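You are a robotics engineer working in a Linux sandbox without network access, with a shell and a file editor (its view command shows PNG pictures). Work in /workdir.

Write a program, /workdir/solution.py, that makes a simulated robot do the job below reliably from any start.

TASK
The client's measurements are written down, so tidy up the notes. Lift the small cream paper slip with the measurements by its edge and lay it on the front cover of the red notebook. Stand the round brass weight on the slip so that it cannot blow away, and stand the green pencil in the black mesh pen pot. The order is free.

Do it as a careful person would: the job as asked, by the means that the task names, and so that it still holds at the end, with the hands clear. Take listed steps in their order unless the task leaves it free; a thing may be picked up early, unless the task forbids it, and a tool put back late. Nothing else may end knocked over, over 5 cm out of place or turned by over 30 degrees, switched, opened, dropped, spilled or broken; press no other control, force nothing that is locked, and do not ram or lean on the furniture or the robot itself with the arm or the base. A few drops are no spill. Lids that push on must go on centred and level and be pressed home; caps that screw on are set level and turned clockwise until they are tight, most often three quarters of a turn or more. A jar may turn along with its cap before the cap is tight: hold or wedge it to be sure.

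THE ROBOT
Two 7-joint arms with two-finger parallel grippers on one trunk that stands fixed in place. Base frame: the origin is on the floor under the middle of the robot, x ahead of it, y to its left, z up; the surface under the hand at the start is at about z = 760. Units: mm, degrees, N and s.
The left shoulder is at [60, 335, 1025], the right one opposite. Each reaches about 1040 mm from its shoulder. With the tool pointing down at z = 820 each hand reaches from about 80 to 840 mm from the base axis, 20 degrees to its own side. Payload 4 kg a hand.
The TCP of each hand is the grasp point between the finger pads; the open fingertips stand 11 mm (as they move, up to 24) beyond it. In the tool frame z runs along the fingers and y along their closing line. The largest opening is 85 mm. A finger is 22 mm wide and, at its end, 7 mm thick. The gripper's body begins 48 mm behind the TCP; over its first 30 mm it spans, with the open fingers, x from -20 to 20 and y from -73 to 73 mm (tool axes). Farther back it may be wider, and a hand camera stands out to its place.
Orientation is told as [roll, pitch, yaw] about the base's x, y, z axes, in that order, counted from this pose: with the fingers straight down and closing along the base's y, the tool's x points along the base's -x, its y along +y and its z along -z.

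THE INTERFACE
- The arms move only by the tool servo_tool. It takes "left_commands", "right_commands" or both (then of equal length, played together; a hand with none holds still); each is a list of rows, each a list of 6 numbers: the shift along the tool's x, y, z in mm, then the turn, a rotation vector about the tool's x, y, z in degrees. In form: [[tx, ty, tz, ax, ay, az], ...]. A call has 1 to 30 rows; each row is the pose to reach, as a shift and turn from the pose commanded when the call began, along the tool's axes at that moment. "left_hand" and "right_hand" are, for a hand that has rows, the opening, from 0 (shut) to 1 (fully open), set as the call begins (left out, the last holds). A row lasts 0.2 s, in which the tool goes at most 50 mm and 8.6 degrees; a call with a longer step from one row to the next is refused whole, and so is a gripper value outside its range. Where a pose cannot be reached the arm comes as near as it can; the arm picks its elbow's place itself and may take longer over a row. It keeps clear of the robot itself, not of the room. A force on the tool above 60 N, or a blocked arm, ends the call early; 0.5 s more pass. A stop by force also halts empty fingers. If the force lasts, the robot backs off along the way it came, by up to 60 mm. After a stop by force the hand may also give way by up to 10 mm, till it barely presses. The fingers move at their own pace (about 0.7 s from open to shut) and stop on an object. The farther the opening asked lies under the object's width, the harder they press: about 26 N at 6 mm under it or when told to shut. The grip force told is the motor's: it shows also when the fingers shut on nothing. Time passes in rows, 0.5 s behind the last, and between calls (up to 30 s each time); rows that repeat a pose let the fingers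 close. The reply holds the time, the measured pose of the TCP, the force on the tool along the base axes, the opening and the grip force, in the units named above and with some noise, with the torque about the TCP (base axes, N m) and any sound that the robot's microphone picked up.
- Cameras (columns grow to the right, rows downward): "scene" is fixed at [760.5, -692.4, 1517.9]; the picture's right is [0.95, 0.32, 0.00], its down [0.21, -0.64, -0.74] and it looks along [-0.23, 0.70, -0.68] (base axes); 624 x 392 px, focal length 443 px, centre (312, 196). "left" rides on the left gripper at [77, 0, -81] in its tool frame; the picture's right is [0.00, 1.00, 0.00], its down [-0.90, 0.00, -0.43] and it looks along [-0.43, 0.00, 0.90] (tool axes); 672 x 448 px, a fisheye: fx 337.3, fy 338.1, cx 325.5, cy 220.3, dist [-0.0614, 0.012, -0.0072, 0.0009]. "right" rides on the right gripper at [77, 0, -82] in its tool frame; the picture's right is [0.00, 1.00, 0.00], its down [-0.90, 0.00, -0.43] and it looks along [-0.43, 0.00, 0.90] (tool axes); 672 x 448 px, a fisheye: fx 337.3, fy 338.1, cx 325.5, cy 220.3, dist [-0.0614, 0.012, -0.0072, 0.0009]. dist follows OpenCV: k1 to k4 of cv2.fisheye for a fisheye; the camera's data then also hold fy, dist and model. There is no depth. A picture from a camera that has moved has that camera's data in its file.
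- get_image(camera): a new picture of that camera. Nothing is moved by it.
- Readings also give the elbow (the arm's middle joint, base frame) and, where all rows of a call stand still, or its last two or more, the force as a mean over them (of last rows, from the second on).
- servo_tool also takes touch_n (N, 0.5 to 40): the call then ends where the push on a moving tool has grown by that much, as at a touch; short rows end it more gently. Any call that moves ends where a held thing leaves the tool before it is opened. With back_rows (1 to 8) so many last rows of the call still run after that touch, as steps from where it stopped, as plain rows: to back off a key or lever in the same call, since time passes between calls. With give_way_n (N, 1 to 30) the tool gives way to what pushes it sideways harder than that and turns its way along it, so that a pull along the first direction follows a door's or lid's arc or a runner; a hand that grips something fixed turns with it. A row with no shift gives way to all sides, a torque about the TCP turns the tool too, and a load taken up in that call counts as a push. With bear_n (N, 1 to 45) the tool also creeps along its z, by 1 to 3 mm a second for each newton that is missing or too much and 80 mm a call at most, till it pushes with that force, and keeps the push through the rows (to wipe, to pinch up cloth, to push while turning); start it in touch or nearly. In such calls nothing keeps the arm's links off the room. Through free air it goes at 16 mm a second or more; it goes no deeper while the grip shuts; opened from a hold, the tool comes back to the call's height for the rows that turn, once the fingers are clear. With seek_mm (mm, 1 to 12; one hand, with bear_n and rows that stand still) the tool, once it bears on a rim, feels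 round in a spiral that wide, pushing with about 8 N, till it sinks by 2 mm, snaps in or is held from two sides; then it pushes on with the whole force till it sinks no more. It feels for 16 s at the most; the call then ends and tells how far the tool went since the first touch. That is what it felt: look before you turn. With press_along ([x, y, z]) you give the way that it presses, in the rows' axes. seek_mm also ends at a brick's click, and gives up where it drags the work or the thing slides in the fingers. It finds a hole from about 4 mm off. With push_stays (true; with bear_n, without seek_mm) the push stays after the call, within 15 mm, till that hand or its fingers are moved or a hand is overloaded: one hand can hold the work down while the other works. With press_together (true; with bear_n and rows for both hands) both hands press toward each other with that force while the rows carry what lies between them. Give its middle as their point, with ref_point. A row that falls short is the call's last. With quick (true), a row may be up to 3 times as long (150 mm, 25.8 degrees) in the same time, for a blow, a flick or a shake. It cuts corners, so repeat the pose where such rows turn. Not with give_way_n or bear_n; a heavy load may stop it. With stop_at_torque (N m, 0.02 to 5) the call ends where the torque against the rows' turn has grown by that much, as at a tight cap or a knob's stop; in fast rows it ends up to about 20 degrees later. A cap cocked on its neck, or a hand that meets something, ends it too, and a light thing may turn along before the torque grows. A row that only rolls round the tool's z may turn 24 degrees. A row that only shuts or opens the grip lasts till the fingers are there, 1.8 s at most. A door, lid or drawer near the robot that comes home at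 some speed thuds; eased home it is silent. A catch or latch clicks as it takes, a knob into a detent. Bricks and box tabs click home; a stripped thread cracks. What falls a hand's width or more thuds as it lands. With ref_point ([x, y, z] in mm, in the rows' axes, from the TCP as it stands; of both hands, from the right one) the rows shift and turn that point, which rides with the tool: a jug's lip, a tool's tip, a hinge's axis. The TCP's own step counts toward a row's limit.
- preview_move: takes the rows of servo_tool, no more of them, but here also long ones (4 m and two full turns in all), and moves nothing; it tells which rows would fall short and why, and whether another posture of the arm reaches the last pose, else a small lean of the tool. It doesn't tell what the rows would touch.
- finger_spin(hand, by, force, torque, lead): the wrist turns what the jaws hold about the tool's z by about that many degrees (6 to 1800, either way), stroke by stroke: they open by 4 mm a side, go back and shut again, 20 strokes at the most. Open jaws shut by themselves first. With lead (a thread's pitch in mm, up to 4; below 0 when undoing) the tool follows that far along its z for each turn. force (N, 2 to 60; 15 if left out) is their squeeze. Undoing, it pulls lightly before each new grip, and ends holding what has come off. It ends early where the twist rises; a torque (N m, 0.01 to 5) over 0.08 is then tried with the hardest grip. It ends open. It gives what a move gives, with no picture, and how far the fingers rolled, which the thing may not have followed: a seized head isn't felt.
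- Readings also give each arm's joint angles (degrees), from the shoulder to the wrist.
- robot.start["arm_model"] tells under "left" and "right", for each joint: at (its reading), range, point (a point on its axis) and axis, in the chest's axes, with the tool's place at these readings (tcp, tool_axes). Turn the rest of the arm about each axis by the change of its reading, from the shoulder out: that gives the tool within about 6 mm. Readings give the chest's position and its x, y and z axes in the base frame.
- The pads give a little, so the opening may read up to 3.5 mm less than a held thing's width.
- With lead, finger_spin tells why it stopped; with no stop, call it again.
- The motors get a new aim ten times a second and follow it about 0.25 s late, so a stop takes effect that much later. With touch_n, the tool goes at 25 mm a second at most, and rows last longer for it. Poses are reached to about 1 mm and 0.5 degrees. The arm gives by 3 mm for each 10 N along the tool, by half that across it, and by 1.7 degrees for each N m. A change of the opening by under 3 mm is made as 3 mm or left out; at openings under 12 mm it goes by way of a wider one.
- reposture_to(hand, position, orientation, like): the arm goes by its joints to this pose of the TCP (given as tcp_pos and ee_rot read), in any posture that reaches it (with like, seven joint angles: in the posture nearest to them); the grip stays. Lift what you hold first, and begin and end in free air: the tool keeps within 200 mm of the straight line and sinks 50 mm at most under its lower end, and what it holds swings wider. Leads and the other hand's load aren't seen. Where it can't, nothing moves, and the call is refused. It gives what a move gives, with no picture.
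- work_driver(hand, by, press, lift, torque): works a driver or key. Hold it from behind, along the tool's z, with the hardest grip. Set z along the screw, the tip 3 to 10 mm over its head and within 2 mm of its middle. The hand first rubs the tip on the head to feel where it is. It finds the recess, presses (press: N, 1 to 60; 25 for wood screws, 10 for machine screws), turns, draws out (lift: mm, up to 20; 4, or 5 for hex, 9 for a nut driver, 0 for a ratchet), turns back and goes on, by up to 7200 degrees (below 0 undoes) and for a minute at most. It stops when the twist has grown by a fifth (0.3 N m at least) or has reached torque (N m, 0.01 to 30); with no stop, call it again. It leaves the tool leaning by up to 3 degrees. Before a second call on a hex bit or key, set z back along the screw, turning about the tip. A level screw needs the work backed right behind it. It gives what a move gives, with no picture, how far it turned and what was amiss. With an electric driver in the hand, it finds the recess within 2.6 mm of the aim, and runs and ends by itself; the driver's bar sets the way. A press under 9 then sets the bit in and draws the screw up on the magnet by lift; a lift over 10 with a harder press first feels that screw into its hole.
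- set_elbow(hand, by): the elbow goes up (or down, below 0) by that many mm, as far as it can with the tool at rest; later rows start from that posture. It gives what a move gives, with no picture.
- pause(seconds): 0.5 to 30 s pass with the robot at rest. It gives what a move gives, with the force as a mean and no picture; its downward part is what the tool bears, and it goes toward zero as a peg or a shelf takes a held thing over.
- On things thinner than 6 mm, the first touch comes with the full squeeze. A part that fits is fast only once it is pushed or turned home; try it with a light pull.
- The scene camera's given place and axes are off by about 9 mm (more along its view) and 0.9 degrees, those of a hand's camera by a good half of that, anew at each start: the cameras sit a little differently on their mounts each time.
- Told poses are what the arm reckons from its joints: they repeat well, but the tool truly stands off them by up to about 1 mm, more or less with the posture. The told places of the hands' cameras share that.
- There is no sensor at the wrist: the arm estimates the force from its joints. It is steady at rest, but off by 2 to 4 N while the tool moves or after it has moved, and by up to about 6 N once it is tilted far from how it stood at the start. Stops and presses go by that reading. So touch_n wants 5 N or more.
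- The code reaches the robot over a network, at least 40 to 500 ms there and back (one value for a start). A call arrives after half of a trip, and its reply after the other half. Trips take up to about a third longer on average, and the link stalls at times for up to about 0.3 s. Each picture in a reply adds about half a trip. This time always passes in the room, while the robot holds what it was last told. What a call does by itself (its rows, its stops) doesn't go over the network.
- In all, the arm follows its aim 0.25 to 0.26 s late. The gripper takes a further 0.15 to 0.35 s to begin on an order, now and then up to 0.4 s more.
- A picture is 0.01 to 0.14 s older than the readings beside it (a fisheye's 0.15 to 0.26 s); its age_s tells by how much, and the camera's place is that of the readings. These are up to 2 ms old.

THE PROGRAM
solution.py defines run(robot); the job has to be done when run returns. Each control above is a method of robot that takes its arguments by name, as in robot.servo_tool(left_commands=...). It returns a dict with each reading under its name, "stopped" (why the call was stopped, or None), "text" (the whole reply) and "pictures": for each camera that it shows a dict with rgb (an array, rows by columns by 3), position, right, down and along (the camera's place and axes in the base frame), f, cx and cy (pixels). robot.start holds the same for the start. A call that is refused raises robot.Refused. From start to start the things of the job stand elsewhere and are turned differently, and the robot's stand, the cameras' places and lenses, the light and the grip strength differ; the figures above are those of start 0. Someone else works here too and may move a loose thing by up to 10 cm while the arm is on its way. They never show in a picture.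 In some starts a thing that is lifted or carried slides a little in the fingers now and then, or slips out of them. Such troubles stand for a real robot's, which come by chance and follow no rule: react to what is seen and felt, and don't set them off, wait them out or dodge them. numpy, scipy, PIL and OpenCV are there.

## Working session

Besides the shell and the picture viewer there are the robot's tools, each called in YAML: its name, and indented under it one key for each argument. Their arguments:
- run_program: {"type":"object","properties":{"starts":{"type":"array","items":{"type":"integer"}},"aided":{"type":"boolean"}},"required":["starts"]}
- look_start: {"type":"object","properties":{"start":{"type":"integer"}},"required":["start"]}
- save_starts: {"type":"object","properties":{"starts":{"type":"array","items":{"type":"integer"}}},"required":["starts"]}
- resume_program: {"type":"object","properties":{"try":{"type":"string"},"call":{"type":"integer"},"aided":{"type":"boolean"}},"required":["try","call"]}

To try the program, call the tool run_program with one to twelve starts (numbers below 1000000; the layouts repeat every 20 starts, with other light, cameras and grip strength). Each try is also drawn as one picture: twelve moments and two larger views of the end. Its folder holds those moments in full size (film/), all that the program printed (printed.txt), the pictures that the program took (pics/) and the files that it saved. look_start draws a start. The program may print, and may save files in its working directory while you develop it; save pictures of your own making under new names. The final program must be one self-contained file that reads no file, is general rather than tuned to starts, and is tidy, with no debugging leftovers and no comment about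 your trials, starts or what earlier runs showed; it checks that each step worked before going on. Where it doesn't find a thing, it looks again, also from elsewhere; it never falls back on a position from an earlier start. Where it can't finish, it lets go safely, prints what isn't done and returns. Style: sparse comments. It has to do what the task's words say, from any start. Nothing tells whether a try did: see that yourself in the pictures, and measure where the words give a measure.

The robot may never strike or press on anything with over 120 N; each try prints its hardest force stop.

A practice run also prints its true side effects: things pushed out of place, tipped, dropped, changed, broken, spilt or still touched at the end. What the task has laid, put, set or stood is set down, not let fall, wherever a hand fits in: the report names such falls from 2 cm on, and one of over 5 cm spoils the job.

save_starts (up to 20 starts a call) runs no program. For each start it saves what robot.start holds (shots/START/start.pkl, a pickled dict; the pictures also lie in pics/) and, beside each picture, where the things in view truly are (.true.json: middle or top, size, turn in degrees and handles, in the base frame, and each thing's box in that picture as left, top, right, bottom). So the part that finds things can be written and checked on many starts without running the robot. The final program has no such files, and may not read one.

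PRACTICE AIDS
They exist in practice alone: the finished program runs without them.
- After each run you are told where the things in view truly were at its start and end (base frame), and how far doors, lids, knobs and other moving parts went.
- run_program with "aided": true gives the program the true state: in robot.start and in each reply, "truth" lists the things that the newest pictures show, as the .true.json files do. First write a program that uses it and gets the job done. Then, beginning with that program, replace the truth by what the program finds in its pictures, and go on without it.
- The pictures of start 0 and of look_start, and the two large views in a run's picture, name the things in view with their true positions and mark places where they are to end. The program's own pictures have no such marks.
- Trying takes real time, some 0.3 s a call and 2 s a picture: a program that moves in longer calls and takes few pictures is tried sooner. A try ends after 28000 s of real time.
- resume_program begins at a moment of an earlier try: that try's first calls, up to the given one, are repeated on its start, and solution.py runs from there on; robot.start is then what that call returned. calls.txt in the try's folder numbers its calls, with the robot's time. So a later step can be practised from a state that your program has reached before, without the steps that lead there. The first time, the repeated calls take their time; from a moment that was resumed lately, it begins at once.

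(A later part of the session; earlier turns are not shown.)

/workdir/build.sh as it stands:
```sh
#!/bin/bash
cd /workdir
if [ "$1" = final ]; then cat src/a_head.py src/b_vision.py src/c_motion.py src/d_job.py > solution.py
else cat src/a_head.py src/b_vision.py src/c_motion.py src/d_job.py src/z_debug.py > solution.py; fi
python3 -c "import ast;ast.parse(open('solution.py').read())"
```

```bash
cd /workdir && cat src/d_job.py
```

```text
# ---------------------------------------------------------------- planning and looking

class Bench:
    """The two hands over the desk: chooses their ways, takes the looks and recovers from trouble."""

    def __init__(self, robot):
        self.robot, self.desk = robot, Desk()
        self.hands = self.left, self.right = Hand(robot, "left"), Hand(robot, "right")

    def other(self, hand):
        return self.right if hand is self.left else self.left

    def nearest_hands(self, *places):
        return sorted(self.hands, key=lambda hand: max(norm(xy - hand.chain.shoulder[:2]) for xy in places))

    def clearance(self, hand, joints, balls, ignore=()):
        """The least distance of each posture from the table, the things, the uprights and the other arm."""
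        desk, other, count = self.desk, self.other(hand), len(balls)
        middles, radii = hand.chain.balls(joints, balls)
        xy, z = middles[..., :2], middles[..., 2]
        beside = np.maximum(desk.edge.local(xy)[..., 1], 0) if desk.edge else 0
        gaps = [(np.hypot(beside, np.maximum(z - TABLE_Z, 0)) - radii - 30)[:, count:]]
        gaps += [desk.distance(name, xy, z) - radii for name in desk.things if name not in ("slip", *ignore)]
        for upright in (np.zeros(2), self.left.chain.shoulder[:2], self.right.chain.shoulder[:2]):
            gaps.append((norm(xy - upright) - radii - 60)[:, :count])
        theirs, their_radii = other.chain.balls(other.joints[None], hand_balls(FULL_OPENING))
        gaps.append((norm(middles[:, :, None] - theirs[0]) - their_radii).min(2) - radii - 25)
        return np.min([gap.min(1) for gap in gaps], 0)

    def approach(self, hand, poses):
        """Three postures for each pose, their costs, and the room on the free move to them."""
        chain = hand.chain
        seeds = [np.tile(hand.joints, (len(poses), 1)), chain.seeds(poses, -5), chain.seeds(poses, -35)]
        postures, reached = chain.solve(np.tile(poses, (3, 1)), np.vstack(seeds), 35, afresh=True)
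        cost = np.where(reached, 0.08 * np.abs(postures - hand.joints).max(1), np.inf)
        cost += 0.3 * np.maximum(np.abs(postures[:, 2] + 15) - 25, 0) + 30 * (postures[:, 5] < 0)
        rooms = []
        for part in np.linspace(0, 0.9, 10):
            joints = hand.joints + part * (postures - hand.joints)
            height = chain.forward(joints)[0][:, 2] - TABLE_Z - 40
            rooms.append(np.minimum(self.clearance(hand, joints, hand_balls(FULL_OPENING)), height))
        return postures, cost, np.min(rooms, 0) + np.maximum(10 - rooms[0], 0)

    def feasible(self, hand, plans, opening=FULL_OPENING, ignore=(), load=(), onward=False):
        """The plans that can be done, with the costs of reach and room added.

        They begin with a free move to their first pose, or go onward from the present posture.
        """
        count, keys = len(plans), np.array([plan.keys for plan in plans]).swapaxes(0, 1)
        if onward:
            first, cost, room = np.tile(hand.joints, (count, 1)), np.zeros(count), np.inf
            path = between([np.tile(hand.pose, (count, 1)), *keys], 40, 12)
        else:
            first, cost, room = self.approach(hand, keys[0])
            path = between(np.tile([keys[0], *keys], (1, 3, 1)), 40, 12)
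        balls, joints, strain = np.vstack([hand_balls(opening), *load]), first, 0
        for poses in path:
            joints, reached = hand.chain.solve(poses, joints, 4)
            strain = np.maximum(strain, np.where(reached, hand.chain.strain(joints), np.inf))
            room = np.minimum(room, self.clearance(hand, joints, balls, ignore))
        cost += strain + np.where(room < 2, np.inf, 1.5 * np.maximum(25 - room, 0))
        best = np.arange(count) + count * cost.reshape(-1, count).argmin(0)
        return [Plan(plan.cost + cost[i], plan.keys, plan.note, first[i])
                for plan, i in zip(plans, best) if cost[i] < np.inf]

    def choose(self, hand, plans, **how):
        """The cheapest plan that can be done, or None."""
        plans, found = sorted(plans, key=lambda plan: plan.cost), []
        for start in range(0, len(plans), 48):
            if any(plan.cost < plans[start].cost + 10 for plan in found):
                break
            found += self.feasible(hand, plans[start:start + 48], **how)
        return min(found, key=lambda plan: plan.cost, default=None)

    def begin(self, hand, plans, purpose, **how):
        """Takes the hand to the first pose of the best plan, if need be by way of its resting place."""
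        self.park(self.other(hand))
        plan = self.choose(hand, plans, **how)
        if plan is None:
            self.park(hand)
            plan = self.choose(hand, plans, **how)
        if plan is None:
            raise Trouble(f"the {hand.name} hand has no way to {purpose}")
        hand.travel(plan)
        return plan

    def park(self, hand):
        if hand.parked:
            return
        side = hand.side
        plans = [Plan(0, [pose((430, side * 390), 1110, -side * 35, 20, side * spin)]) for spin in (0, 40, 100)]
        plan = self.choose(hand, plans)
        if plan is None:
            hand.move(raised(hand.pose, max(40, TABLE_Z + 240 - hand.pose[2])))
            plan = self.choose(hand, plans)
        if plan is None:
            raise Trouble(f"the {hand.name} hand has no way to its resting place")
        hand.travel(plan)
        hand.parked = True

    def picture(self, camera):
        opening = {"left": self.left.width, "right": self.right.width}.get(camera)
        return self.desk.view(camera, self.robot.get_image(camera=camera)["pictures"][camera], opening)

    def look(self, hand, point, distance, leans=(0, 12, 24, 36), swings=(0, -35, 35), spins=range(0, 360, 45)):
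        radial = bearing(point - hand.chain.shoulder)
        plans = [Plan(0.6 * (lean - leans[0]) + 0.05 * abs(swing - swings[0]),
                      [holding(CAMERA + distance * SIGHT, point, radial + swing, lean, spin)])
                 for lean, swing, spin in product(leans, swings, spins)]
        self.begin(hand, plans, "look there")
        if hand.width < FULL_OPENING - 5:
            hand.set_opening(FULL_OPENING)
        else:
            self.robot.pause(seconds=0.5)
        return self.picture(hand.name)

    def search(self, name, glance=True):
        """Looks for a thing over the whole desk: from where the cameras are, then from one place after another."""
        for camera in ("scene", "right", "left") if glance else ():
            if name in self.desk.notice(self.picture(camera), sought=[name]):
                return
        places = [(640, 130), (380, 130), (380, -200), (660, -200), (800, -50)]
        if name in self.desk.last_places:
            last = self.desk.last_places[name]
            places = [last, *sorted(places, key=lambda xy: norm(xy - last))]
        for xy in places:
            view = self.look(self.nearest_hands(xy)[0], lift(xy, TABLE_Z), 430)
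            if name in self.desk.notice(view, sought=[name]):
                return
        raise Trouble(f"the {name} is nowhere to be seen")

    def spot(self, name):
        if name not in self.desk.things:
            self.search(name)
        return self.desk.things[name]

    def locate(self, hand, name, distance=0, **how):
        """Takes a close look at a thing, from other sides if the first shows it badly."""
        desk, kind = self.desk, KINDS[name]
        sides = [{"leans": (22, 32, 12), "swings": (way * 70, way * 40, way * 100)} for way in (1, -1)]
        for attempt, side in enumerate([how, *sides, {}]):
            guess = self.spot(name).xy
            view = self.look(hand, lift(guess, desk.base(name, guess) + kind.level),
                             max(distance, kind.distance), **side)
            seen = desk.notice(view, close=name)
            if name not in seen:
                self.search(name, glance=attempt == 0)
            elif desk.things[name].score > 0.85 or norm(desk.things[name].xy - guess) < 30:
                return view, seen
        raise Trouble(f"the {name} can't be made out")

    def hand_for(self, names, plans_of, **how):
        """The nearer hand that has a plan, after it has had a close look at the things."""
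        for hand in self.nearest_hands(*[self.spot(name).xy for name in names]):
            for name in names:
                self.locate(hand, name)
            if self.choose(hand, plans_of(hand), **how):
                return hand
        raise Trouble(f"neither hand can carry the {names[-1]}")

    def moved(self, name, *cameras):
        """Whether a fresh picture shows a thing away from where it was."""
        before = self.desk.things[name]
        for camera in cameras:
            if name in self.desk.notice(self.picture(camera)):
                break
        return not alike(name, before, self.desk.things[name], 10)

    def survey(self):
        for camera in Desk.CAMERAS:
            view = self.desk.view(camera, self.robot.start["pictures"][camera], FULL_OPENING)
            self.desk.notice(view, sought=KINDS, tolerance=60)
        for name in KINDS:
            self.spot(name)

    def calibrate(self, hand):
        """Two looks at the notebook, with the hand turned half round between them, show how its camera sits."""
        for spin in (215, 45):
            self.locate(hand, "notebook", swings=(0,), spins=hand.side * (spin + np.array([-15, 0, 15])))

    def let_go(self):
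        """Puts back whatever is still held, opens the fingers and lifts the hands."""
        for hand in self.hands:
            if hand.load:
                name, way_back, hand.load = hand.load, hand.trail[::-1] if hand.holds() else [], None
                self.desk.forget(name, (way_back or [hand.pose])[-1][:2])
                hand.move(hand.pose, *way_back, step=25)
            hand.withdraw()

    def attempt(self, action, *args):
        """Does something; after a trouble it frees the hands and returns None."""
        try:
            return action(*args)
        except (Trouble, self.robot.Refused) as trouble:
            print(f"trouble: {trouble}")
        try:
            self.let_go()
        except (Trouble, self.robot.Refused) as trouble:
            print(f"trouble while letting go: {trouble}")
        return None

    def keep_at(self, step, tries):
        """Repeats a step, which either finds its part of the job done or acts once."""
        return any(self.attempt(step, self) for _ in range(tries))


# ---------------------------------------------------------------- the slip

PRESS_N = 6.0
OVERHANG, BITE = 45.0, 24.0  # how much of the slip lies past the table's edge, and between the fingers
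SLIP_HANG = 118.0  # how far it hangs below the fingertips
SLIP_OPENING = 36.0


def find_edge(bench, view, xy):
    for x in (xy[0], 520, 680):
        edge = find_table_edge(view, np.array([x, xy[1]]))
        if edge.score > 0.65:
            return edge
        view = bench.look(bench.left, lift([x - 60, max(xy[1], 100) + 30], TABLE_Z), 440)
    raise Trouble("the table's edge can't be made out")


def draw_slip(bench, courses, press):
    """Presses on a point of the slip and draws it along the best of the courses (cost, places)."""
    hand, slip = bench.left, bench.desk.things["slip"]
    xy = slip.world(press)
    radial = bearing(xy - hand.chain.shoulder[:2])
    plans = []
    for (cost, places), lean, spin in product(courses, (0, 14, 26), (0, 90, 180, 270)):
        corner, lean_cost = (4, 0.3) if spin % 180 else (FINGER_HALF, 1.2)
        z = bench.desk.base("slip", xy) + corner * np.sin(np.radians(lean))
        heading = radial - (slip.angle + places[-1].angle) / 2
        keys = [pose(place.world(press), z, heading + place.angle, lean, spin) for place in (slip, *places)]
        plans.append(Plan(cost + lean_cost * lean, [raised(keys[0], 100), *keys, raised(keys[-1], 100)], places[-1]))
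    plan = bench.begin(hand, plans, "press on the slip", opening=0, ignore=["notebook"])
    _, down, *course, clear = plan.keys
    hand.set_opening(0.0)
    hand.move(raised(down, 14), step=20)
    hand.touch_down(down)
    felt = hand.pose[2] - down[2]
    bench.desk.expect("slip", plan.note)
    hand.move(*(raised(key, felt) for key in course), step=7, turn=3.5, bear_n=PRESS_N)
    hand.move(raised(hand.pose, 15), step=8)
    hand.move(clear)


def edge_grip_keys(rim, heading, lean):
    """From above to between the fingers, for a slip whose free edge has its middle at rim."""
    inside = pose(rim + BITE * unit(heading), TABLE_Z + 0.5, heading, lean, -90)
    before = pose(rim - 28 * unit(heading), TABLE_Z - 2, heading, lean, -90)
    return [raised(before, 130), before, inside]


def edge_grip_plans(slip, edge):
    """Ways to take the slip where it hangs over the table's edge; the note is its skew in the fingers."""
    plans = []
    for inward in (slip.angle, slip.angle + 180):
        rim = slip.xy - SLIP[0] * unit(inward)
        if abs(wrap(inward - edge.angle + 90)) < 42 and edge.local(rim)[1] > OVERHANG - 9:
            plans += [Plan(abs(skew) + 84 - lean, edge_grip_keys(rim, wrap(inward + skew), lean), -skew)
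                      for skew, lean in product((0, 8, -8, 15, 22), (84, 78))]
    return plans


def courses_to_edge(bench):
    """Courses (cost, places) round the other things that leave a short side over the edge, within reach."""
    desk, slip, edge = bench.desk, bench.desk.things["slip"], bench.desk.edge
    goals = []
    for along, slant in product(np.arange(-300, 201, 25), (10, 20, 30)):
        rim, inward = edge.world([along, OVERHANG]), edge.angle - 90 + slant
        end = Spot(rim + SLIP[0] * unit(inward), slip.angle + wrap(inward - slip.angle, 180))
        if rim[0] > 440:
            goals.append(Plan(0.2 * abs(slant - 20), edge_grip_keys(rim, inward, 84), end))
    detours = [xy for xy in slip.xy + lattice(*[np.arange(-150, 151, 50.0)] * 2).reshape(-1, 2)
               if edge.local(xy)[1] < -50 and xy[0] > 330]
    courses = []
    for goal in bench.feasible(bench.left, goals, opening=SLIP_OPENING):
        end, turn = goal.note, goal.note.angle - slip.angle
        for via, part in product([(slip.xy + end.xy) / 2, *detours], (0.5, 0, 1)):
            cost = goal.cost + 0.1 * (norm(via - slip.xy) + norm(end.xy - via) + abs(turn)) + 2 * abs(part - 0.5)
            courses.append((cost, [slip, Spot(via, slip.angle + part * turn), end]))
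    border, free = outline(SLIP, 9)[0], []
    for cost, course in sorted(courses, key=itemgetter(0)):
        if len(free) == 4 and cost > free[-1][0]:
            break
        swept = np.array([spot.world(border) for spot in (slip, *sweep(course, 8))])
        gaps = np.array([desk.gap(name, swept).min(1) for name in desk.things if name != "slip"])
        if np.all(gaps.min(1) > np.minimum(4, gaps[:, 0] - 0.5)):
            cost += np.maximum(15 - gaps, 0).mean(1).sum()
            free = sorted([*free, (cost, sweep(course, 3))], key=itemgetter(0))[:4]
    return free


def slide_to_edge(bench):
    desk, slip = bench.desk, bench.desk.things["slip"]
    courses = courses_to_edge(bench)
    if courses:
        inner = [np.sign(unit(places[-1].angle) @ unit(desk.edge.angle - 90)) for _, places in courses]
        draw_slip(bench, [c for c, side in zip(courses, inner) if side == inner[0]], [14 * inner[0], 0])
    elif desk.gap("slip", bench.spot("weight").xy) < 150:
        put_weight_aside(bench)
    else:
        raise Trouble(f"the slip at {slip.xy.round()} has no free way to the table's edge")


def lay_plans(hand, book, skew):
    """Ways to bring the hanging slip over the cover and lay it down, far end first."""
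    cover, plans = TABLE_Z + COVER_H, []
    for heading, lean in product(np.arange(-250, -39, 6.0), (50, 43)):
        way, askew = unit(heading), abs(wrap(heading + skew - book.angle, 180))
        tip = book.xy - SLIP[0] * unit(heading + skew) + BITE * way
        trailing = pose(tip + 85 * way, cover + SLIP_HANG, heading, lean, -90)
        down = pose(tip, cover + 8 * np.sin(np.radians(lean)), heading, lean, -90)
        over, away = raised(trailing, 37), shifted(down, -38 * way, 12)
        cost = 0.6 * askew + 12 * (askew > 11) + 0.04 * abs(heading + 110) + 50 - lean
        for moved, turned in ((0.5, 0.5), (0.9, 0.4), (0.3, 0.6)):
            via = hand.pose + (over - hand.pose) * np.repeat([moved, turned], 3)
            keys = [via, over, trailing, raised(down, 14), down, away, raised(away, 90)]
            plans.append(Plan(cost + abs(moved - 0.5), keys, Spot(book.xy, heading + skew)))
    return plans


def carry_slip(bench, plans):
    hand, desk = bench.left, bench.desk
    plan = bench.begin(hand, plans, "take the slip", opening=SLIP_OPENING)
    _, before, inside = plan.keys
    hand.move(before, opening=SLIP_OPENING, step=25)
    if hand.move(inside, step=5, touch_n=8):
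        raise Trouble("the fingers met something at the table's edge")
    hand.take("slip")
    desk.forget("slip", inside[:2])
    rise = ((3, 25, inside[4]), (22, 75, 70), (55, 120, 58), (85, SLIP_HANG + 50, 50))
    hand.move(*(pose(inside[:2] + ahead * unit(inside[3]), TABLE_Z + up, inside[3], lean, -90)
                for ahead, up, lean in rise), step=14, turn=4)
    bench.moved("notebook", "scene", "right")
    for _ in range(3):
        lay = bench.choose(hand, lay_plans(hand, desk.things["notebook"], plan.note),
                           opening=14, ignore=["notebook"], onward=True)
        if lay is None:
            raise Trouble("the slip can't be brought over the notebook")
        via, over, trailing, near, down, away, clear = lay.keys
        hand.move(via, over, step=22, turn=5)
        if not bench.moved("notebook", "scene"):
            break
    hand.move(trailing, near, step=11)
    hand.touch_down(down)
    hand.load = None
    desk.expect("slip", lay.note)
    hand.move(*[raised(hand.pose, 7)] * 5, opening=13)
    hand.move(away, step=5)
    hand.move(clear)


def slip_on_cover(desk, margin):
    return desk.gap("notebook", desk.things["slip"].world(outline(SLIP, 50)[0])).max() < -margin


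def lay_slip(bench):
    desk, hand = bench.desk, bench.left
    bench.spot("notebook")
    by_book = desk.gap("notebook", bench.spot("slip").xy) < 40
    view, seen = bench.locate(hand, "slip", KINDS["notebook"].distance * by_book)
    if by_book and "notebook" not in seen:
        bench.locate(hand, "notebook")
    slip, book = desk.things["slip"], desk.things["notebook"]
    weighted = desk.gap("slip", bench.spot("weight").xy) < 20
    if slip_on_cover(desk, 0 if weighted else 7):
        return True
    points = lattice(np.arange(-56, 57, 4.0), np.arange(-36, 37, 4.0)).reshape(-1, 2)
    backed = points[desk.gap("notebook", slip.world(points)) < -21]
    if weighted:
        put_weight_aside(bench)
    elif len(backed):
        straight = Spot(book.xy, slip.angle + wrap(book.angle - slip.angle, 180))
        draw_slip(bench, [(0, sweep([slip, straight], 6))], backed[np.argmin(norm(backed))])
    else:
        desk.edge = desk.edge or find_edge(bench, view, slip.xy)
        plans = edge_grip_plans(slip, desk.edge)
        if bench.choose(hand, plans, opening=SLIP_OPENING):
            carry_slip(bench, plans)
        else:
            slide_to_edge(bench)
    return False


# ---------------------------------------------------------------- the weight

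KNOB_Z, FINGERTIP_Z = 28.0, 16.0  # above what the weight stands on
CARRY_HEIGHT = 36.0
WEIGHT_OPENING = 55.0


def weight_plans(hand, desk, goal):
    """Ways to take the weight by its knob and carry it low, round the pot, to the goal."""
    start = desk.things["weight"].xy
    radial, aside = bearing(start - hand.chain.shoulder[:2]), unit(bearing(goal - start) + 90)
    start_z, end_z, carry_z = desk.base("weight", start), desk.base("weight", goal), TABLE_Z + CARRY_HEIGHT
    grips = [*product([0], range(-180, 180, 30), [0]), *product((10, 20, 28), (0, -30, 30), (0, 180))]
    plans = []
    for (lean, swing, spin), turn, detour in product(grips, (0, -35, 35, -70, 70), (0, -70, 70, -140, 140)):
        tip_z = FINGERTIP_Z + 9 * np.sin(np.radians(lean))
        knob = np.array([0, 0, (tip_z - KNOB_Z) / np.cos(np.radians(lean))])
        stations = ((start, start_z + 85, 0), (start, start_z, 0), (start, carry_z, 0),
                    ((start + goal) / 2 + detour * aside, carry_z, turn / 2),
                    (goal, carry_z, turn), (goal, end_z, turn), (goal, end_z + 90, turn))
        keys = [holding(knob, lift(xy, z + KNOB_Z), radial + swing + turned, lean, spin) for xy, z, turned in stations]
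        plans.append(Plan(0.6 * lean + 0.05 * abs(turn) + 0.1 * abs(detour), keys))
    return plans


def carry_weight(bench, goal, onto=None):
    """Stands the weight at a place, which follows the thing that it goes onto."""
    desk = bench.desk
    how = {"opening": WEIGHT_OPENING, "ignore": ["weight", "notebook", "pencil"], "load": [(0, 0, 5, WEIGHT_R)]}
    hand = bench.hand_for(["weight"], lambda hand: weight_plans(hand, desk, goal), **how)
    _, grip, up, via, over, down, clear = bench.begin(hand, weight_plans(hand, desk, goal), "the weight", **how).keys
    hand.move(raised(grip, 28), opening=WEIGHT_OPENING, step=15)
    desk.expect("weight", desk.things["weight"])
    if hand.move(grip, step=5, touch_n=7):
        if hand.pose[2] > grip[2] + 12:
            raise Trouble("the fingers met something above the weight")
        hand.move(raised(hand.pose, 1.5))
    hand.take("weight")
    desk.forget("weight", grip[:2])
    hand.move(up, step=8)
    hand.move(via, over, step=20, turn=5)
    if onto and bench.moved(onto, "scene"):
        shift, goal = desk.things[onto].xy - goal, desk.things[onto].xy
        over, down, clear = (shifted(key, shift, 0) for key in (over, down, clear))
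    hand.move(over, raised(down, 18), step=12)
    hand.touch_down(down, early=15, beyond=16)
    hand.load = None
    desk.expect("weight", Spot(goal))
    hand.set_opening(45)
    hand.move(raised(hand.pose, 30), clear, step=15)


def put_weight_aside(bench):
    desk = bench.desk
    places = lattice(np.arange(420, 760, 20.0), np.arange(-200, 100, 20.0)).reshape(-1, 2)
    room = np.min([desk.gap(name, places) for name in desk.things if name != "weight"], 0)
    carry_weight(bench, places[np.argmax(np.minimum(room, 160) - 0.1 * norm(places - desk.things["weight"].xy))])


def weigh_down(bench):
    desk, distance = bench.desk, KINDS["notebook"].distance
    bench.spot("slip")
    if desk.gap("slip", bench.spot("weight").xy) < 40:
        hand = bench.right if bench.left.parked and not bench.right.parked else bench.left
        if "slip" not in bench.locate(hand, "weight", distance)[1]:
            bench.locate(hand, "slip", distance)
        if not slip_on_cover(desk, 0):
            lay_slip(bench)
            return False
        if desk.gap("slip", desk.things["weight"].xy) < -WEIGHT_R - 5:
            return True
    carry_weight(bench, desk.things["slip"].xy, onto="slip")
    return False


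# ---------------------------------------------------------------- the pencil

PENCIL_GRIP = 128.0  # from its foot, the end that it will stand on
GRIP_SLANT, PENCIL_LEAN = 42.0, 8.0
PENCIL_LINE = np.insert(unit(GRIP_SLANT), 1, 0)  # toward the foot, in the tool's axes
PENCIL_OPENING = 30.0


def pot_keys(pot, foot, heading):
    """Short of the pot, over it, near and on its floor, and drawn back; the pencil ends leaning on the rim."""
    way, lean = unit(heading), 90 - PENCIL_LEAN - bearing(foot[::2])
    keys = [holding(foot, lift(pot.xy + ahead * way, TABLE_Z + up), heading, lean, 0)
            for ahead, up in ((-85, POT_H + 35), (0, POT_H + 28), (11, 22), (15, 4))]
    return [*keys, shifted(keys[-1], -50 * way, 25), shifted(keys[-1], -90 * way, 90)]


def pencil_plans(desk, scene_xy):
    """The fingers take the pencil slanting, so that they slant the other way once it hangs upright.

    The note is the length of bare wood at the foot; the blunt end goes down wherever there is room for that.
    """
    pencil, pot = desk.things["pencil"], desk.things["pot"]
    z = desk.base("pencil", pencil.xy) + FINGER_HALF * np.sin(np.radians(GRIP_SLANT))
    plans = []
    for point_down, turn in product((0, 1), range(-180, 181, 15)):
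        start = wrap(pencil.angle + 180 * point_down)
        grip = pose(pencil.xy + (PENCIL_GRIP - PENCIL_LEN / 2) * unit(start), z, start, -GRIP_SLANT, 0)
        up, keys = raised(grip, POT_H + 35), pot_keys(pot, PENCIL_GRIP * PENCIL_LINE, start + turn)
        via = up + (keys[0] - up) * [0.4, 0.4, 0.8, 0.5, 0.4, 0]
        end_on = abs(wrap(start + turn - bearing(pot.xy - scene_xy) - 90, 180))
        plans.append(Plan(0.03 * abs(turn) + 0.2 * end_on + 80 * point_down, [raised(grip, 85), grip, up, via, *keys],
                          (PENCIL_LEN - PENCIL_PAINT) * point_down))
    return plans


def aim_at_pot(bench, hand, heading, bare):
    """Looks at the hanging pencil and the pot until the hand stands short of it; returns the way in and out."""
    desk = bench.desk
    for _ in range(4):
        bench.robot.pause(seconds=0.5)
        own, scene = bench.picture(hand.name), bench.picture("scene")
        if "pot" not in desk.notice(own, close="pot") + desk.notice(scene):
            desk.notice(scene, sought=["pot"])
        foot = find_held_pencil([own, scene], hand.tip, hand.axes, (PENCIL_GRIP - bare) * PENCIL_LINE)
        foot = foot * (1 + bare / norm(foot))
        if norm(foot) < POT_H + 12 or abs(bearing(foot[::2]) - GRIP_SLANT) > 25:
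            raise Trouble("the pencil sits badly in the fingers")
        short, *keys = pot_keys(desk.things["pot"], foot, heading)
        if norm(short[:3] - hand.tip) < 25 and abs(short[4] - hand.pose[4]) < 8:
            return keys
        hand.move(raised(short, max(0, hand.pose[2] - short[2])), short, step=15, turn=4)
    raise Trouble("the pencil can't be lined up with the pot")


def carry_pencil(bench):
    desk, how = bench.desk, {"opening": PENCIL_OPENING, "ignore": ["pencil"]}
    scene_xy = np.array(bench.robot.start["pictures"]["scene"]["position"][:2])
    hand = bench.hand_for(["pot", "pencil"], lambda hand: pencil_plans(desk, scene_xy), **how)
    plan = bench.begin(hand, pencil_plans(desk, scene_xy), "the pencil", **how)
    _, grip, up, via, short = plan.keys[:5]
    hand.move(raised(grip, 14), opening=PENCIL_OPENING, step=15)
    desk.expect("pencil", desk.things["pencil"])
    hand.touch_down(raised(grip, -0.8))
    hand.move(raised(hand.pose, 1.0))
    hand.take("pencil")
    desk.forget("pencil", grip[:2])
    hand.move(up, step=10)
    hand.move(via, short, step=20, turn=5)
    over, near, down, back, clear = aim_at_pot(bench, hand, short[3], plan.note)
    hand.move(over, step=15, turn=4)
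    if bench.moved("pot", "scene"):
        raise Trouble("the pot has moved")
    desk.pot_filled = True
    if hand.move(near, step=5, touch_n=7) and hand.pose[2] > down[2] + 35:
        raise Trouble("the pencil met something on its way into the pot")
    hand.touch_down(down, early=20, beyond=16)
    hand.load = None
    hand.set_opening(PENCIL_OPENING)
    hand.move(back, step=10)
    hand.move(clear)


def pencil_in_pot(bench):
    desk = bench.desk
    views = [bench.picture(camera) for camera in Desk.CAMERAS]
    desk.notice(views[-1])
    if pencil_stands_in(bench.spot("pot"), views):
        return True
    hand = bench.nearest_hands(desk.things["pot"].xy)[0]
    views += [bench.locate(hand, "pot", 330, leans=(25, 35), swings=(way * 50, way * 30))[0] for way in (1, -1)]
    return pencil_stands_in(desk.things["pot"], views)


def stand_pencil(bench):
    desk = bench.desk
    if "pencil" not in desk.things:
        desk.pot_filled = True
        if pencil_in_pot(bench):
            return True
    desk.pot_filled = False
    carry_pencil(bench)
    return False


# ---------------------------------------------------------------- the job

def disturbed(bench):
    """Whether a last picture shows the notebook, the slip or the weight away from their places."""
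    desk = bench.desk
    before = {name: spot for name, spot in desk.things.items() if name in ("notebook", "slip", "weight")}
    desk.notice(bench.picture("scene"))
    return not all(alike(name, spot, desk.things[name], 10) for name, spot in before.items())


def run(robot):
    bench = Bench(robot)
    bench.attempt(bench.survey)
    for hand in (bench.right, bench.left):
        bench.attempt(bench.calibrate, hand)
    for _ in range(2):
        laid = bench.keep_at(lay_slip, 14)
        weighted = laid and bench.keep_at(weigh_down, 16)
        stood = bench.keep_at(stand_pencil, 10)
        for hand in bench.hands:
            bench.attempt(bench.park, hand)
        if weighted and stood and not disturbed(bench):
            break
    faults = [fault for fault, done in (("the slip isn't on the notebook", laid),
                                        ("the weight isn't on the slip", weighted),
                                        ("the pencil isn't in the pot", stood)) if not done]
    print("not done: " + "; ".join(faults) if faults else "done")
```

```bash
cd /workdir && sed -i 's/weight_plans(hand, desk, goal), "the weight", \*\*how).keys/weight_plans(hand, desk, goal), "carry the weight", **how).keys/; s/pencil_plans(desk, scene_xy), "the pencil", \*\*how)/pencil_plans(desk, scene_xy), "carry the pencil", **how)/' src/d_job.py && ./build.sh && cat brief.sh && ls runs
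```

```text
#!/bin/bash
# brief log: steps, troubles, true movements, sightings
f=$1/log.txt; [ -f $f ] || f=$1/printed.txt
grep -v "choose\|picture\|find_\|true centre" $f | sed 's/ q=\[[^]]*\]//; s/ like=\[[^]]*\]//; s/ fz=[-0-9.]*//; s/measurement //; s/pattern //' | cut -c1-${2:-200}
002_start0
003_start0
004_start0
005_start0
006_start0
007_start0
010_start0
011_start1
011_start2
011_start3
011_start4
011_start5
011_start6
012_start10
012_start11
012_start12
012_start13
012_start14
012_start15
012_start16
012_start17
012_start18
012_start7
012_start8
012_start9
013_start11
013_start15
013_start2
013_start3
013_start5
```

run_program:
  starts: [19,2,11]
  aided: true

```text
start 19: the program ran to its end; ended at 205 s after 99 calls; force stops 0; side effects: none; picture: runs/014_start19/film.png
truly, at the start (base frame, mm): measurement slip middle [750.0, 190.0, 760.0], its own corners [[685.0, 126.0, 760.0], [789.0, 108.0, 760.0], [815.0, 254.0, 760.0], [711.0, 272.0, 760.0]], 100% lying open; notebook middle [441.0, 167.0, 766.0], turned 103.0 degrees; pattern weight middle [653.0, 205.0, 777.0], turned 5.0 degrees; pencil middle [450.0, -71.0, 763.0], turned -90.0 degrees; pen pot middle [812.0, -168.0, 809.0], turned 150.0 degrees
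truly, at the end (base frame, mm): measurement slip middle [437.0, 171.0, 773.0], its own corners [[353.0, 205.0, 773.0], [378.0, 103.0, 773.0], [522.0, 137.0, 773.0], [497.0, 239.0, 773.0]], 100% lying open; notebook middle [441.0, 167.0, 766.0], turned 103.0 degrees; pattern weight middle [438.0, 169.0, 790.0], turned 5.0 degrees; pencil middle [840.0, -183.0, 849.0], turned -64.0 degrees; pen pot middle [813.0, -169.0, 809.0], turned 151.0 degrees
done

start 2: the program ran to its end; ended at 216 s after 90 calls; force stops 0; side effects: none; picture: runs/014_start2/film.png
truly, at the start (base frame, mm): measurement slip middle [700.0, 140.0, 760.0], its own corners [[635.0, 76.0, 760.0], [739.0, 58.0, 760.0], [765.0, 204.0, 760.0], [661.0, 222.0, 760.0]], 100% lying open; notebook middle [326.0, 158.0, 766.0], turned 33.0 degrees; pattern weight middle [506.0, -111.0, 777.0], turned 150.0 degrees; pencil middle [400.0, -121.0, 763.0], turned -90.0 degrees; pen pot middle [605.0, -202.0, 809.0], turned -4.0 degrees
truly, at the end (base frame, mm): measurement slip middle [329.0, 163.0, 773.0], its own corners [[335.0, 253.0, 773.0], [246.0, 198.0, 773.0], [324.0, 72.0, 774.0], [413.0, 127.0, 777.0]], 100% lying open; notebook middle [326.0, 158.0, 766.0], turned 33.0 degrees; pattern weight middle [330.0, 164.0, 790.0], turned 150.0 degrees; pencil middle [631.0, -219.0, 849.0], turned -28.0 degrees; pen pot middle [605.0, -202.0, 809.0], turned -4.0 degrees
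done

start 11: the program ran to its end; ended at 200 s after 97 calls; force stops 0; side effects: none; picture: runs/014_start11/film.png
truly, at the start (base frame, mm): measurement slip middle [700.0, 190.0, 760.0], its own corners [[635.0, 126.0, 760.0], [739.0, 108.0, 760.0], [765.0, 254.0, 760.0], [661.0, 272.0, 760.0]], 100% lying open; notebook middle [313.0, 203.0, 766.0], turned 173.0 degrees; pattern weight middle [695.0, -89.0, 777.0], turned 101.0 degrees; pencil middle [400.0, -71.0, 763.0], turned -90.0 degrees; pen pot middle [708.0, -205.0, 809.0], turned -122.0 degrees
truly, at the end (base frame, mm): measurement slip middle [311.0, 202.0, 774.0], its own corners [[248.0, 136.0, 773.0], [352.0, 121.0, 773.0], [374.0, 267.0, 774.0], [271.0, 282.0, 779.0]], 100% lying open; notebook middle [313.0, 203.0, 766.0], turned 173.0 degrees; pattern weight middle [313.0, 204.0, 790.0], turned 95.0 degrees; pencil middle [736.0, -214.0, 849.0], turned -24.0 degrees; pen pot middle [708.0, -205.0, 809.0], turned -122.0 degrees
done
```

```bash
cd /workdir && ./brief.sh runs/014_start2 170
```

```text
    saw left notebook [333.4, 160.7] 122 s=0.78 err=[7.4, 2.7]; slip [705.3, 139.0] 80 s=1.00 err=[5.3, -1.0]; weight [509.3, -113.8] -0 s=0.96 err=[3.3, -2.8]; pencil [4
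    saw right notebook [332.2, 155.5] 123 s=0.89 err=[6.2, -2.5]; weight [506.1, -115.6] 0 s=1.00 err=[0.1, -4.6]; pot [604.4, -207.2] 0 s=0.90 err=[-0.6, -5.2]; pencil [
    saw scene notebook [332.7, 155.6] 123 s=0.89 err=[6.7, -2.4]; slip [701.9, 136.1] 80 s=1.00 err=[1.9, -3.9]; pot [605.3, -207.1] 0 s=0.90 err=[0.3, -5.1]; pencil [400
  [1] t=5.7 repos left 0 {} p=[423.1, 394.8, 1132.9] w=85.1 
  [2] t=15.1 repos right 0 {} p=[309.0, 134.9, 1038.0] w=85.1 
    saw right notebook [328.4, 160.0] 122 s=0.86 err=[2.4, 2.0]; weight [503.5, -112.3] 0 s=1.00 err=[-2.5, -1.3]; pot [601.4, -203.5] 0 s=0.90 err=[-3.6, -1.5]
  [5] t=24.8 repos right 0 {} p=[359.8, 160.5, 1038.7] w=85.1 
    saw right notebook [327.4, 158.5] 122 s=0.98 err=[1.4, 0.5]; slip [696.7, 139.8] 80 s=1.00 err=[-3.3, -0.2]; pencil [398.5, -121.7] 270 s=1.00 err=[-1.5, -0.7]
  [8] t=31.4 repos right 0 {} p=[422.6, -394.6, 1133.3] w=85.1 
  [9] t=40.6 repos left 0 {} p=[296.7, 165.7, 1039.1] w=85.1 
    saw left notebook [329.3, 160.3] 122 s=0.81 err=[3.3, 2.3]; pencil [398.7, -120.1] 270 s=1.00 err=[-1.3, 0.9]
  [12] t=51.0 repos left 0 {} p=[357.6, 174.6, 1038.2] w=85.1 
    saw left notebook [328.8, 160.3] 122 s=0.93 err=[2.8, 2.3]; weight [504.9, -111.3] 0 s=1.00 err=[-1.1, -0.3]; pencil [398.8, -118.6] 270 s=1.00 err=[-1.2, 2.4]
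>> lay_slip
  [15] t=58.1 repos left 0 {} p=[680.7, 171.3, 996.0] w=85.1 
    saw left slip [699.7, 140.7] 80 s=1.00 err=[-0.3, 0.7]
>> slide_to_edge
>> draw_slip
  [18] t=63.5 repos left 0 {} p=[697.7, 127.1, 884.6] w=85.1 
  [19] t=65.5 servo left 1 {'left_hand': 0.0} p=[697.6, 127.1, 884.6] w=0.0 
  [20] t=67.3 servo left 5 {} p=[696.8, 127.2, 797.4] w=0.0 
  [21] t=69.8 servo left 8 {'touch_n': 5} p=[697.6, 126.7, 785.1] w=0.0 ['TOUCH 8 ']
  [22] t=74.2 servo left 18 {'bear_n': 6.0} p=[705.3, 219.5, 784.9] w=0.0 
      ~ slip [700.0, 140.0, 760.0] -> [701.0, 232.0, 760.0] yaw None tilt None open 1.0
  [23] t=75.4 servo left 2 {} p=[704.0, 220.8, 795.9] w=0.0 
  [24] t=77.1 servo left 3 {} p=[705.3, 220.1, 884.4] w=0.0 
>> lay_slip
  [25] t=79.1 servo left 5 {} p=[664.9, 238.8, 995.9] w=0.0 
  [26] t=80.9 servo left 1 {'left_hand': 1.0} p=[665.1, 238.4, 995.6] w=85.1 
    saw left slip [699.8, 233.3] 110 s=0.99 err=[-0.2, 0.3]
>> carry_slip
  [28] t=85.9 repos left 0 {} p=[656.1, 352.2, 890.8] w=85.1 
  [29] t=88.0 servo left 6 {'left_hand': 0.42} p=[656.2, 351.2, 759.8] w=36.0 
  [30] t=91.0 servo left 11 {'touch_n': 8} p=[674.4, 302.7, 763.1] w=36.0 
  [31] t=92.6 servo left 1 {'left_hand': 0.0} p=[674.4, 302.6, 763.2] w=1.6 
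  [32] t=96.5 servo left 15 {} p=[706.8, 217.3, 944.2] w=1.6 
      ~ slip [700.0, 233.0, 760.0] -> [719.0, 180.0, 883.0] yaw None tilt None open 0.48
    saw scene notebook [328.8, 160.7] 122 s=0.93 err=[2.8, 2.7]; pot [604.1, -202.0] 0 s=0.90 err=[-0.9, 0.0]; pencil [399.0, -118.7] 270 s=1.00 err=[-1.0, 2.3]
  [34] t=101.9 servo left 19 {} p=[360.8, 201.5, 944.2] w=1.3 
      ~ slip [718.0, 181.0, 883.0] -> [330.0, 182.0, 881.0] yaw None tilt None open 0.44
  [35] t=106.5 servo left 19 {} p=[319.5, 176.0, 945.2] w=1.3 
      ~ slip [330.0, 182.0, 881.0] -> [304.0, 205.0, 880.0] yaw None tilt None open 0.39
    saw scene notebook [328.8, 160.7] 122 s=0.93 err=[2.8, 2.7]; pot [604.1, -202.0] 0 s=0.90 err=[-0.9, 0.0]; pencil [399.0, -118.7] 270 s=1.00 err=[-1.0, 2.3]
  [37] t=111.3 servo left 16 {} p=[362.9, 104.9, 809.7] w=1.3 
      ~ slip [303.0, 205.0, 880.0] -> [330.0, 160.0, 781.0] yaw None tilt None open 0.98
  [38] t=113.7 servo left 8 {'touch_n': 5} p=[364.1, 104.5, 794.9] w=1.3 ['TOUCH 8 ']
      ~ slip [330.0, 160.0, 781.0] -> [329.0, 162.0, 776.0] yaw None tilt None open 1.0
  [39] t=115.5 servo left 5 {'left_hand': 0.15} p=[364.0, 104.0, 802.0] w=13.1 
  [40] t=118.0 servo left 8 {} p=[383.8, 71.3, 807.2] w=13.1 
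      ~ slip [329.0, 163.0, 778.0] -> [330.0, 163.0, 773.0] yaw None tilt None open 1.0
  [41] t=119.5 servo left 3 {} p=[384.2, 72.9, 900.0] w=13.1 
>> lay_slip
  [42] t=123.1 repos left 0 {} p=[359.7, 167.4, 1038.6] w=13.1 
  [43] t=125.3 servo left 1 {'left_hand': 1.0} p=[359.6, 167.3, 1038.7] w=85.1 
    saw left notebook [328.6, 160.5] 122 s=0.99 err=[2.6, 2.5]; slip [329.6, 163.8] 121 s=1.00 err=[-0.4, 0.8]; weight [505.3, -111.0] 0 s=1.00 err=[-0.7, -0.0]; pencil [
<< lay_slip True
>> weigh_down
>> carry_weight
  [45] t=128.7 repos left 0 {} p=[423.2, 395.1, 1133.0] w=85.1 
  [46] t=131.8 repos right 0 {} p=[544.9, -123.9, 951.9] w=85.1 
    saw right weight [505.5, -112.3] 0 s=1.00 err=[-0.5, -1.3]
  [49] t=136.1 servo right 4 {} p=[505.5, -113.0, 884.7] w=85.1 
  [50] t=137.8 servo right 4 {'right_hand': 0.65} p=[505.6, -111.4, 828.5] w=55.2 
  [51] t=139.8 servo right 6 {'touch_n': 7} p=[505.3, -113.0, 799.8] w=55.2 
  [52] t=141.7 servo right 1 {'right_hand': 0.0} p=[505.6, -113.1, 800.5] w=18.9 
  [53] t=143.5 servo right 5 {} p=[506.0, -112.7, 836.3] w=18.9 
      ~ weight [506.0, -113.0, 777.0] -> [506.0, -113.0, 813.0] yaw 150.0 tilt 0
  [54] t=147.9 servo right 18 {} p=[329.1, 163.4, 835.4] w=18.9 
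      ~ weight [506.0, -113.0, 813.0] -> [329.0, 163.0, 812.0] yaw 150.0 tilt 0
    saw scene notebook [328.6, 160.5] 122 s=0.99 err=[2.6, 2.5]; slip [329.6, 163.7] 121 s=1.00 err=[-0.4, 0.7]; pot [604.2, -202.0] 0 s=0.90 err=[-0.8, 0.0]; pencil [398
  [56] t=149.8 servo right 2 {} p=[329.1, 164.1, 832.0] w=18.9 
      ~ weight [329.0, 164.0, 812.0] -> [329.0, 164.0, 809.0] yaw 150.0 tilt 1
  [57] t=152.2 servo right 12 {'touch_n': 5} p=[329.8, 164.1, 813.9] w=18.9 ['TOUCH 8 ']
      ~ weight [329.0, 164.0, 809.0] -> [330.0, 164.0, 791.0] yaw 150.0 tilt 0
  [58] t=153.9 servo right 1 {'right_hand': 0.53} p=[329.8, 164.2, 814.1] w=44.8 
  [59] t=155.9 servo right 6 {} p=[329.1, 163.5, 903.5] w=44.8 
>> weigh_down
  [60] t=158.1 servo right 6 {} p=[356.9, 148.4, 1044.0] w=44.8 
  [61] t=159.7 servo right 1 {'right_hand': 1.0} p=[356.8, 148.4, 1043.9] w=84.8 
    saw right notebook [328.2, 159.1] 123 s=0.94 err=[2.2, 1.1]; slip [329.2, 162.0] 122 s=1.00 err=[0.2, -1.0]; weight [329.8, 163.6] 0 s=1.00 err=[-0.2, -0.4]
<< weigh_down True
>> stand_pencil
>> carry_pencil
  [63] t=163.7 repos right 0 {} p=[581.6, -239.2, 1033.7] w=84.8 
    saw right pot [605.5, -201.5] 0 s=0.64 err=[0.5, 0.5]; pencil [399.0, -121.0] 270 s=1.00 err=[-1.0, -0.0]
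  [66] t=168.6 repos right 0 {} p=[419.4, -154.7, 969.5] w=84.8 
    saw right pencil [399.3, -120.5] 270 s=1.00 err=[-0.7, 0.5]
  [69] t=175.7 repos right 0 {} p=[399.6, -179.2, 870.4] w=84.8 
  [70] t=177.6 servo right 5 {'right_hand': 0.35} p=[399.0, -178.4, 799.5] w=30.1 
  [71] t=179.9 servo right 8 {'touch_n': 5} p=[399.3, -178.0, 785.3] w=30.4 ['TOUCH 7 ']
  [72] t=181.0 servo right 1 {} p=[399.3, -178.2, 786.5] w=30.1 
  [73] t=182.6 servo right 1 {'right_hand': 0.0} p=[399.3, -178.1, 786.6] w=8.0 
  [74] t=186.3 servo right 14 {} p=[398.4, -178.7, 917.3] w=8.0 
      ~ pencil [399.0, -121.0, 763.0] -> [398.0, -122.0, 894.0] yaw -3.0 tilt 90
  [75] t=191.3 servo right 21 {} p=[534.5, -160.1, 1037.2] w=8.0 
      ~ pencil [398.0, -122.0, 894.0] -> [547.0, -167.0, 977.0] yaw -29.0 tilt 8
    saw right pot [604.1, -202.9] 0 s=0.68 err=[-0.9, -0.9]
    saw scene notebook [328.0, 159.0] 123 s=0.94 err=[2.0, 1.0]; slip [329.1, 161.9] 122 s=1.00 err=[0.1, -1.1]; weight [329.7, 163.6] 0 s=1.00 err=[-0.3, -0.4]; pot [604
  [79] t=196.0 servo right 6 {} p=[606.3, -204.3, 1028.6] w=8.0 
      ~ pencil [547.0, -167.0, 977.0] -> [619.0, -211.0, 969.0] yaw -29.0 tilt 8
    saw scene notebook [328.0, 159.0] 123 s=0.94 err=[2.0, 1.0]; slip [329.1, 162.0] 122 s=1.00 err=[0.1, -1.0]; weight [329.7, 163.6] 0 s=1.00 err=[-0.3, -0.4]; pot [604
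  [81] t=201.6 servo right 21 {'touch_n': 7} p=[614.6, -209.9, 926.4] w=8.0 
      ~ pencil [619.0, -211.0, 969.0] -> [627.0, -217.0, 866.0] yaw -29.0 tilt 8
  [82] t=204.3 servo right 12 {'touch_n': 5} p=[617.9, -210.6, 909.3] w=8.0 ['TOUCH 9 ']
      ~ pencil [627.0, -217.0, 866.0] -> [630.0, -217.0, 850.0] yaw -29.0 tilt 9
  [83] t=205.9 servo right 1 {'right_hand': 0.35} p=[617.0, -209.9, 909.5] w=30.4 
  [84] t=208.0 servo right 6 {} p=[575.3, -187.2, 932.7] w=30.4 
  [85] t=209.4 servo right 3 {} p=[541.2, -166.4, 999.5] w=30.4 
>> stand_pencil
    saw scene notebook [328.0, 159.1] 123 s=0.94 err=[2.0, 1.1]; slip [329.1, 162.0] 122 s=1.00 err=[0.1, -1.0]; weight [329.7, 163.6] 0 s=1.00 err=[-0.3, -0.4]; pot [604
     pencil_stands_in True
<< stand_pencil True
  [89] t=215.8 repos right 0 {} p=[423.1, -395.2, 1133.6] w=30.4 
>> disturbed
    saw scene notebook [328.0, 159.0] 123 s=0.94 err=[2.0, 1.0]; slip [329.1, 162.0] 122 s=1.00 err=[0.1, -1.0]; weight [329.7, 163.6] 0 s=1.00 err=[-0.3, -0.4]
done
```

View /workdir/runs/014_start2/film.png

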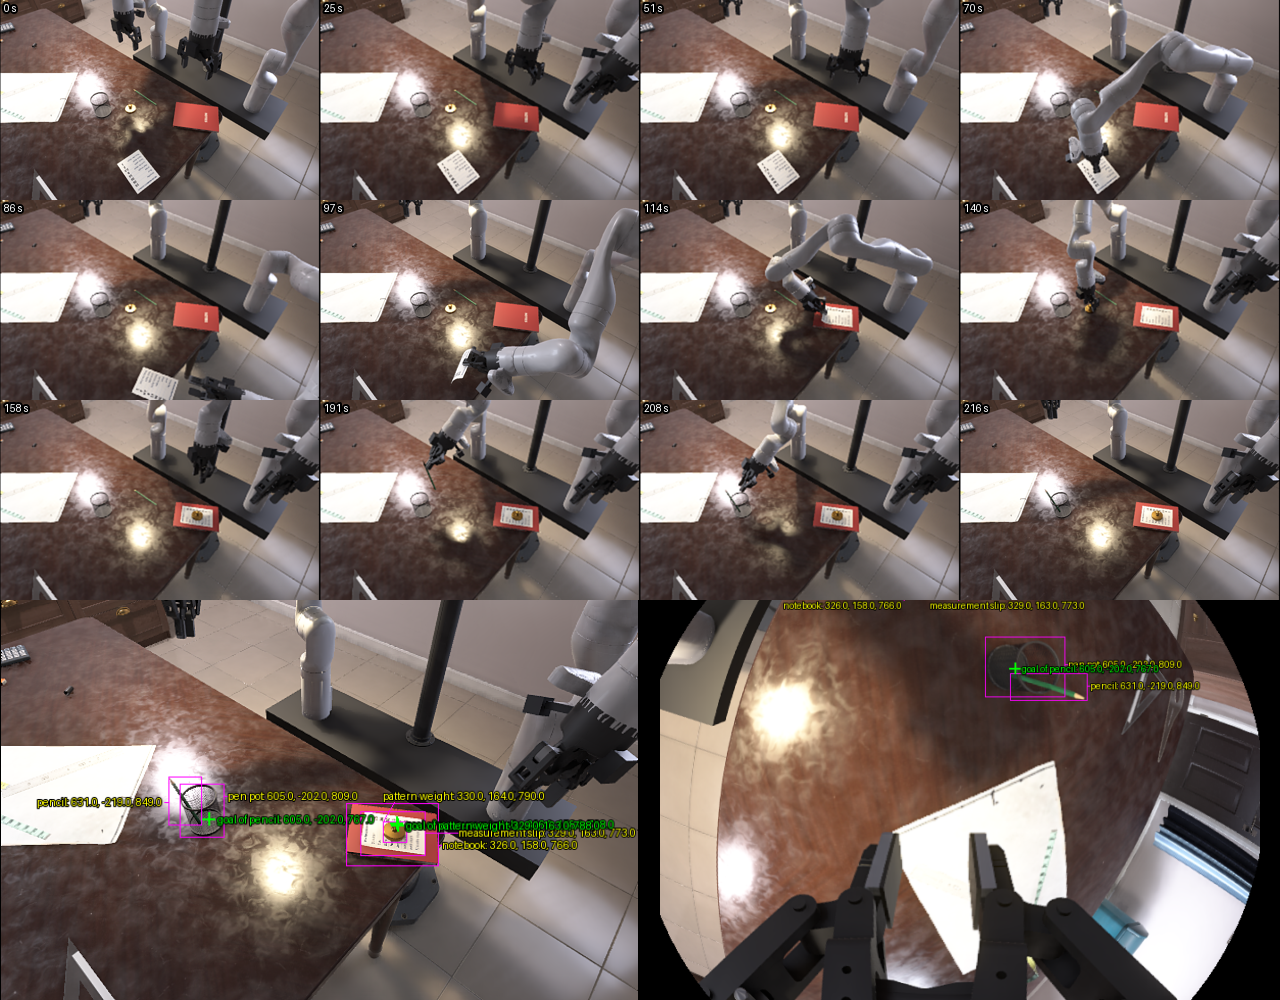

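```bash
cd /workdir && ./brief.sh runs/014_start11 150 | sed -n '/weigh_down/,/stand_pencil/p' | head -80; grep -c . runs/014_start19/log.txt; grep "^>>\|^<<\|trouble" runs/014_start19/log.txt | tr '\n' ' '
```

```text
>> weigh_down
>> carry_weight
  [44] t=111.1 repos left 0 {} p=[423.8, 394.7, 1133.2] w=84.9 
  [45] t=116.8 repos right 0 {} p=[679.4, -128.4, 951.9] w=85.2 
    saw right weight [695.3, -89.8] 0 s=1.00 err=[0.3, -0.8]; pot [708.8, -203.8] 0 s=0.88 err=[0.8, 1.2]
  [48] t=120.3 servo right 4 {} p=[695.7, -89.9, 885.3] w=85.2 
  [49] t=121.7 servo right 4 {'right_hand': 0.65} p=[695.2, -90.0, 827.8] w=55.2 
  [50] t=123.5 servo right 6 {'touch_n': 7} p=[695.1, -89.8, 800.0] w=55.2 
  [51] t=124.8 servo right 1 {'right_hand': 0.0} p=[695.2, -89.9, 800.7] w=18.3 
  [52] t=126.4 servo right 5 {} p=[695.4, -89.6, 836.4] w=18.3 
      ~ weight [695.0, -90.0, 777.0] -> [696.0, -89.0, 813.0] yaw 101.0 tilt 1
  [53] t=132.2 servo right 26 {} p=[313.4, 203.5, 836.8] w=18.3 
      ~ weight [696.0, -89.0, 813.0] -> [314.0, 204.0, 813.0] yaw 101.0 tilt 0
    saw scene notebook [310.5, 202.8] 83 s=0.98 err=[-2.5, -0.2]; slip [312.5, 202.5] 82 s=1.00 err=[1.5, 0.5]; pot [708.8, -203.8] 0 s=0.88 err=[0.8,
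  [55] t=133.4 servo right 2 {} p=[312.0, 202.0, 831.3] w=18.3 
      ~ weight [314.0, 204.0, 813.0] -> [312.0, 202.0, 808.0] yaw 101.0 tilt 0
  [56] t=135.8 servo right 12 {'touch_n': 5} p=[312.2, 203.3, 814.3] w=18.3 ['TOUCH 9 ']
      ~ weight [312.0, 202.0, 808.0] -> [313.0, 203.0, 791.0] yaw 101.0 tilt 0
  [57] t=137.1 servo right 1 {'right_hand': 0.53} p=[312.3, 203.4, 814.5] w=45.6 
  [58] t=139.0 servo right 6 {} p=[313.1, 201.6, 903.2] w=45.6 
>> weigh_down
  [59] t=140.9 servo right 6 {} p=[298.3, 174.5, 1044.6] w=45.6 
  [60] t=142.2 servo right 1 {'right_hand': 1.0} p=[298.2, 174.4, 1043.9] w=85.2 
    saw right notebook [310.5, 202.6] 83 s=0.99 err=[-2.5, -0.4]; slip [311.9, 201.4] 82 s=1.00 err=[0.9, -0.6]; weight [312.9, 203.8] -0 s=1.00 err=[
<< weigh_down True
>> stand_pencil
178
>> lay_slip >> slide_to_edge >> draw_slip >> lay_slip >> carry_slip >> lay_slip >> draw_slip >> lay_slip << lay_slip True >> weigh_down >> carry_weight >> weigh_down << weigh_down True >> stand_pencil >> carry_pencil >> stand_pencil << stand_pencil True >> disturbed 
```

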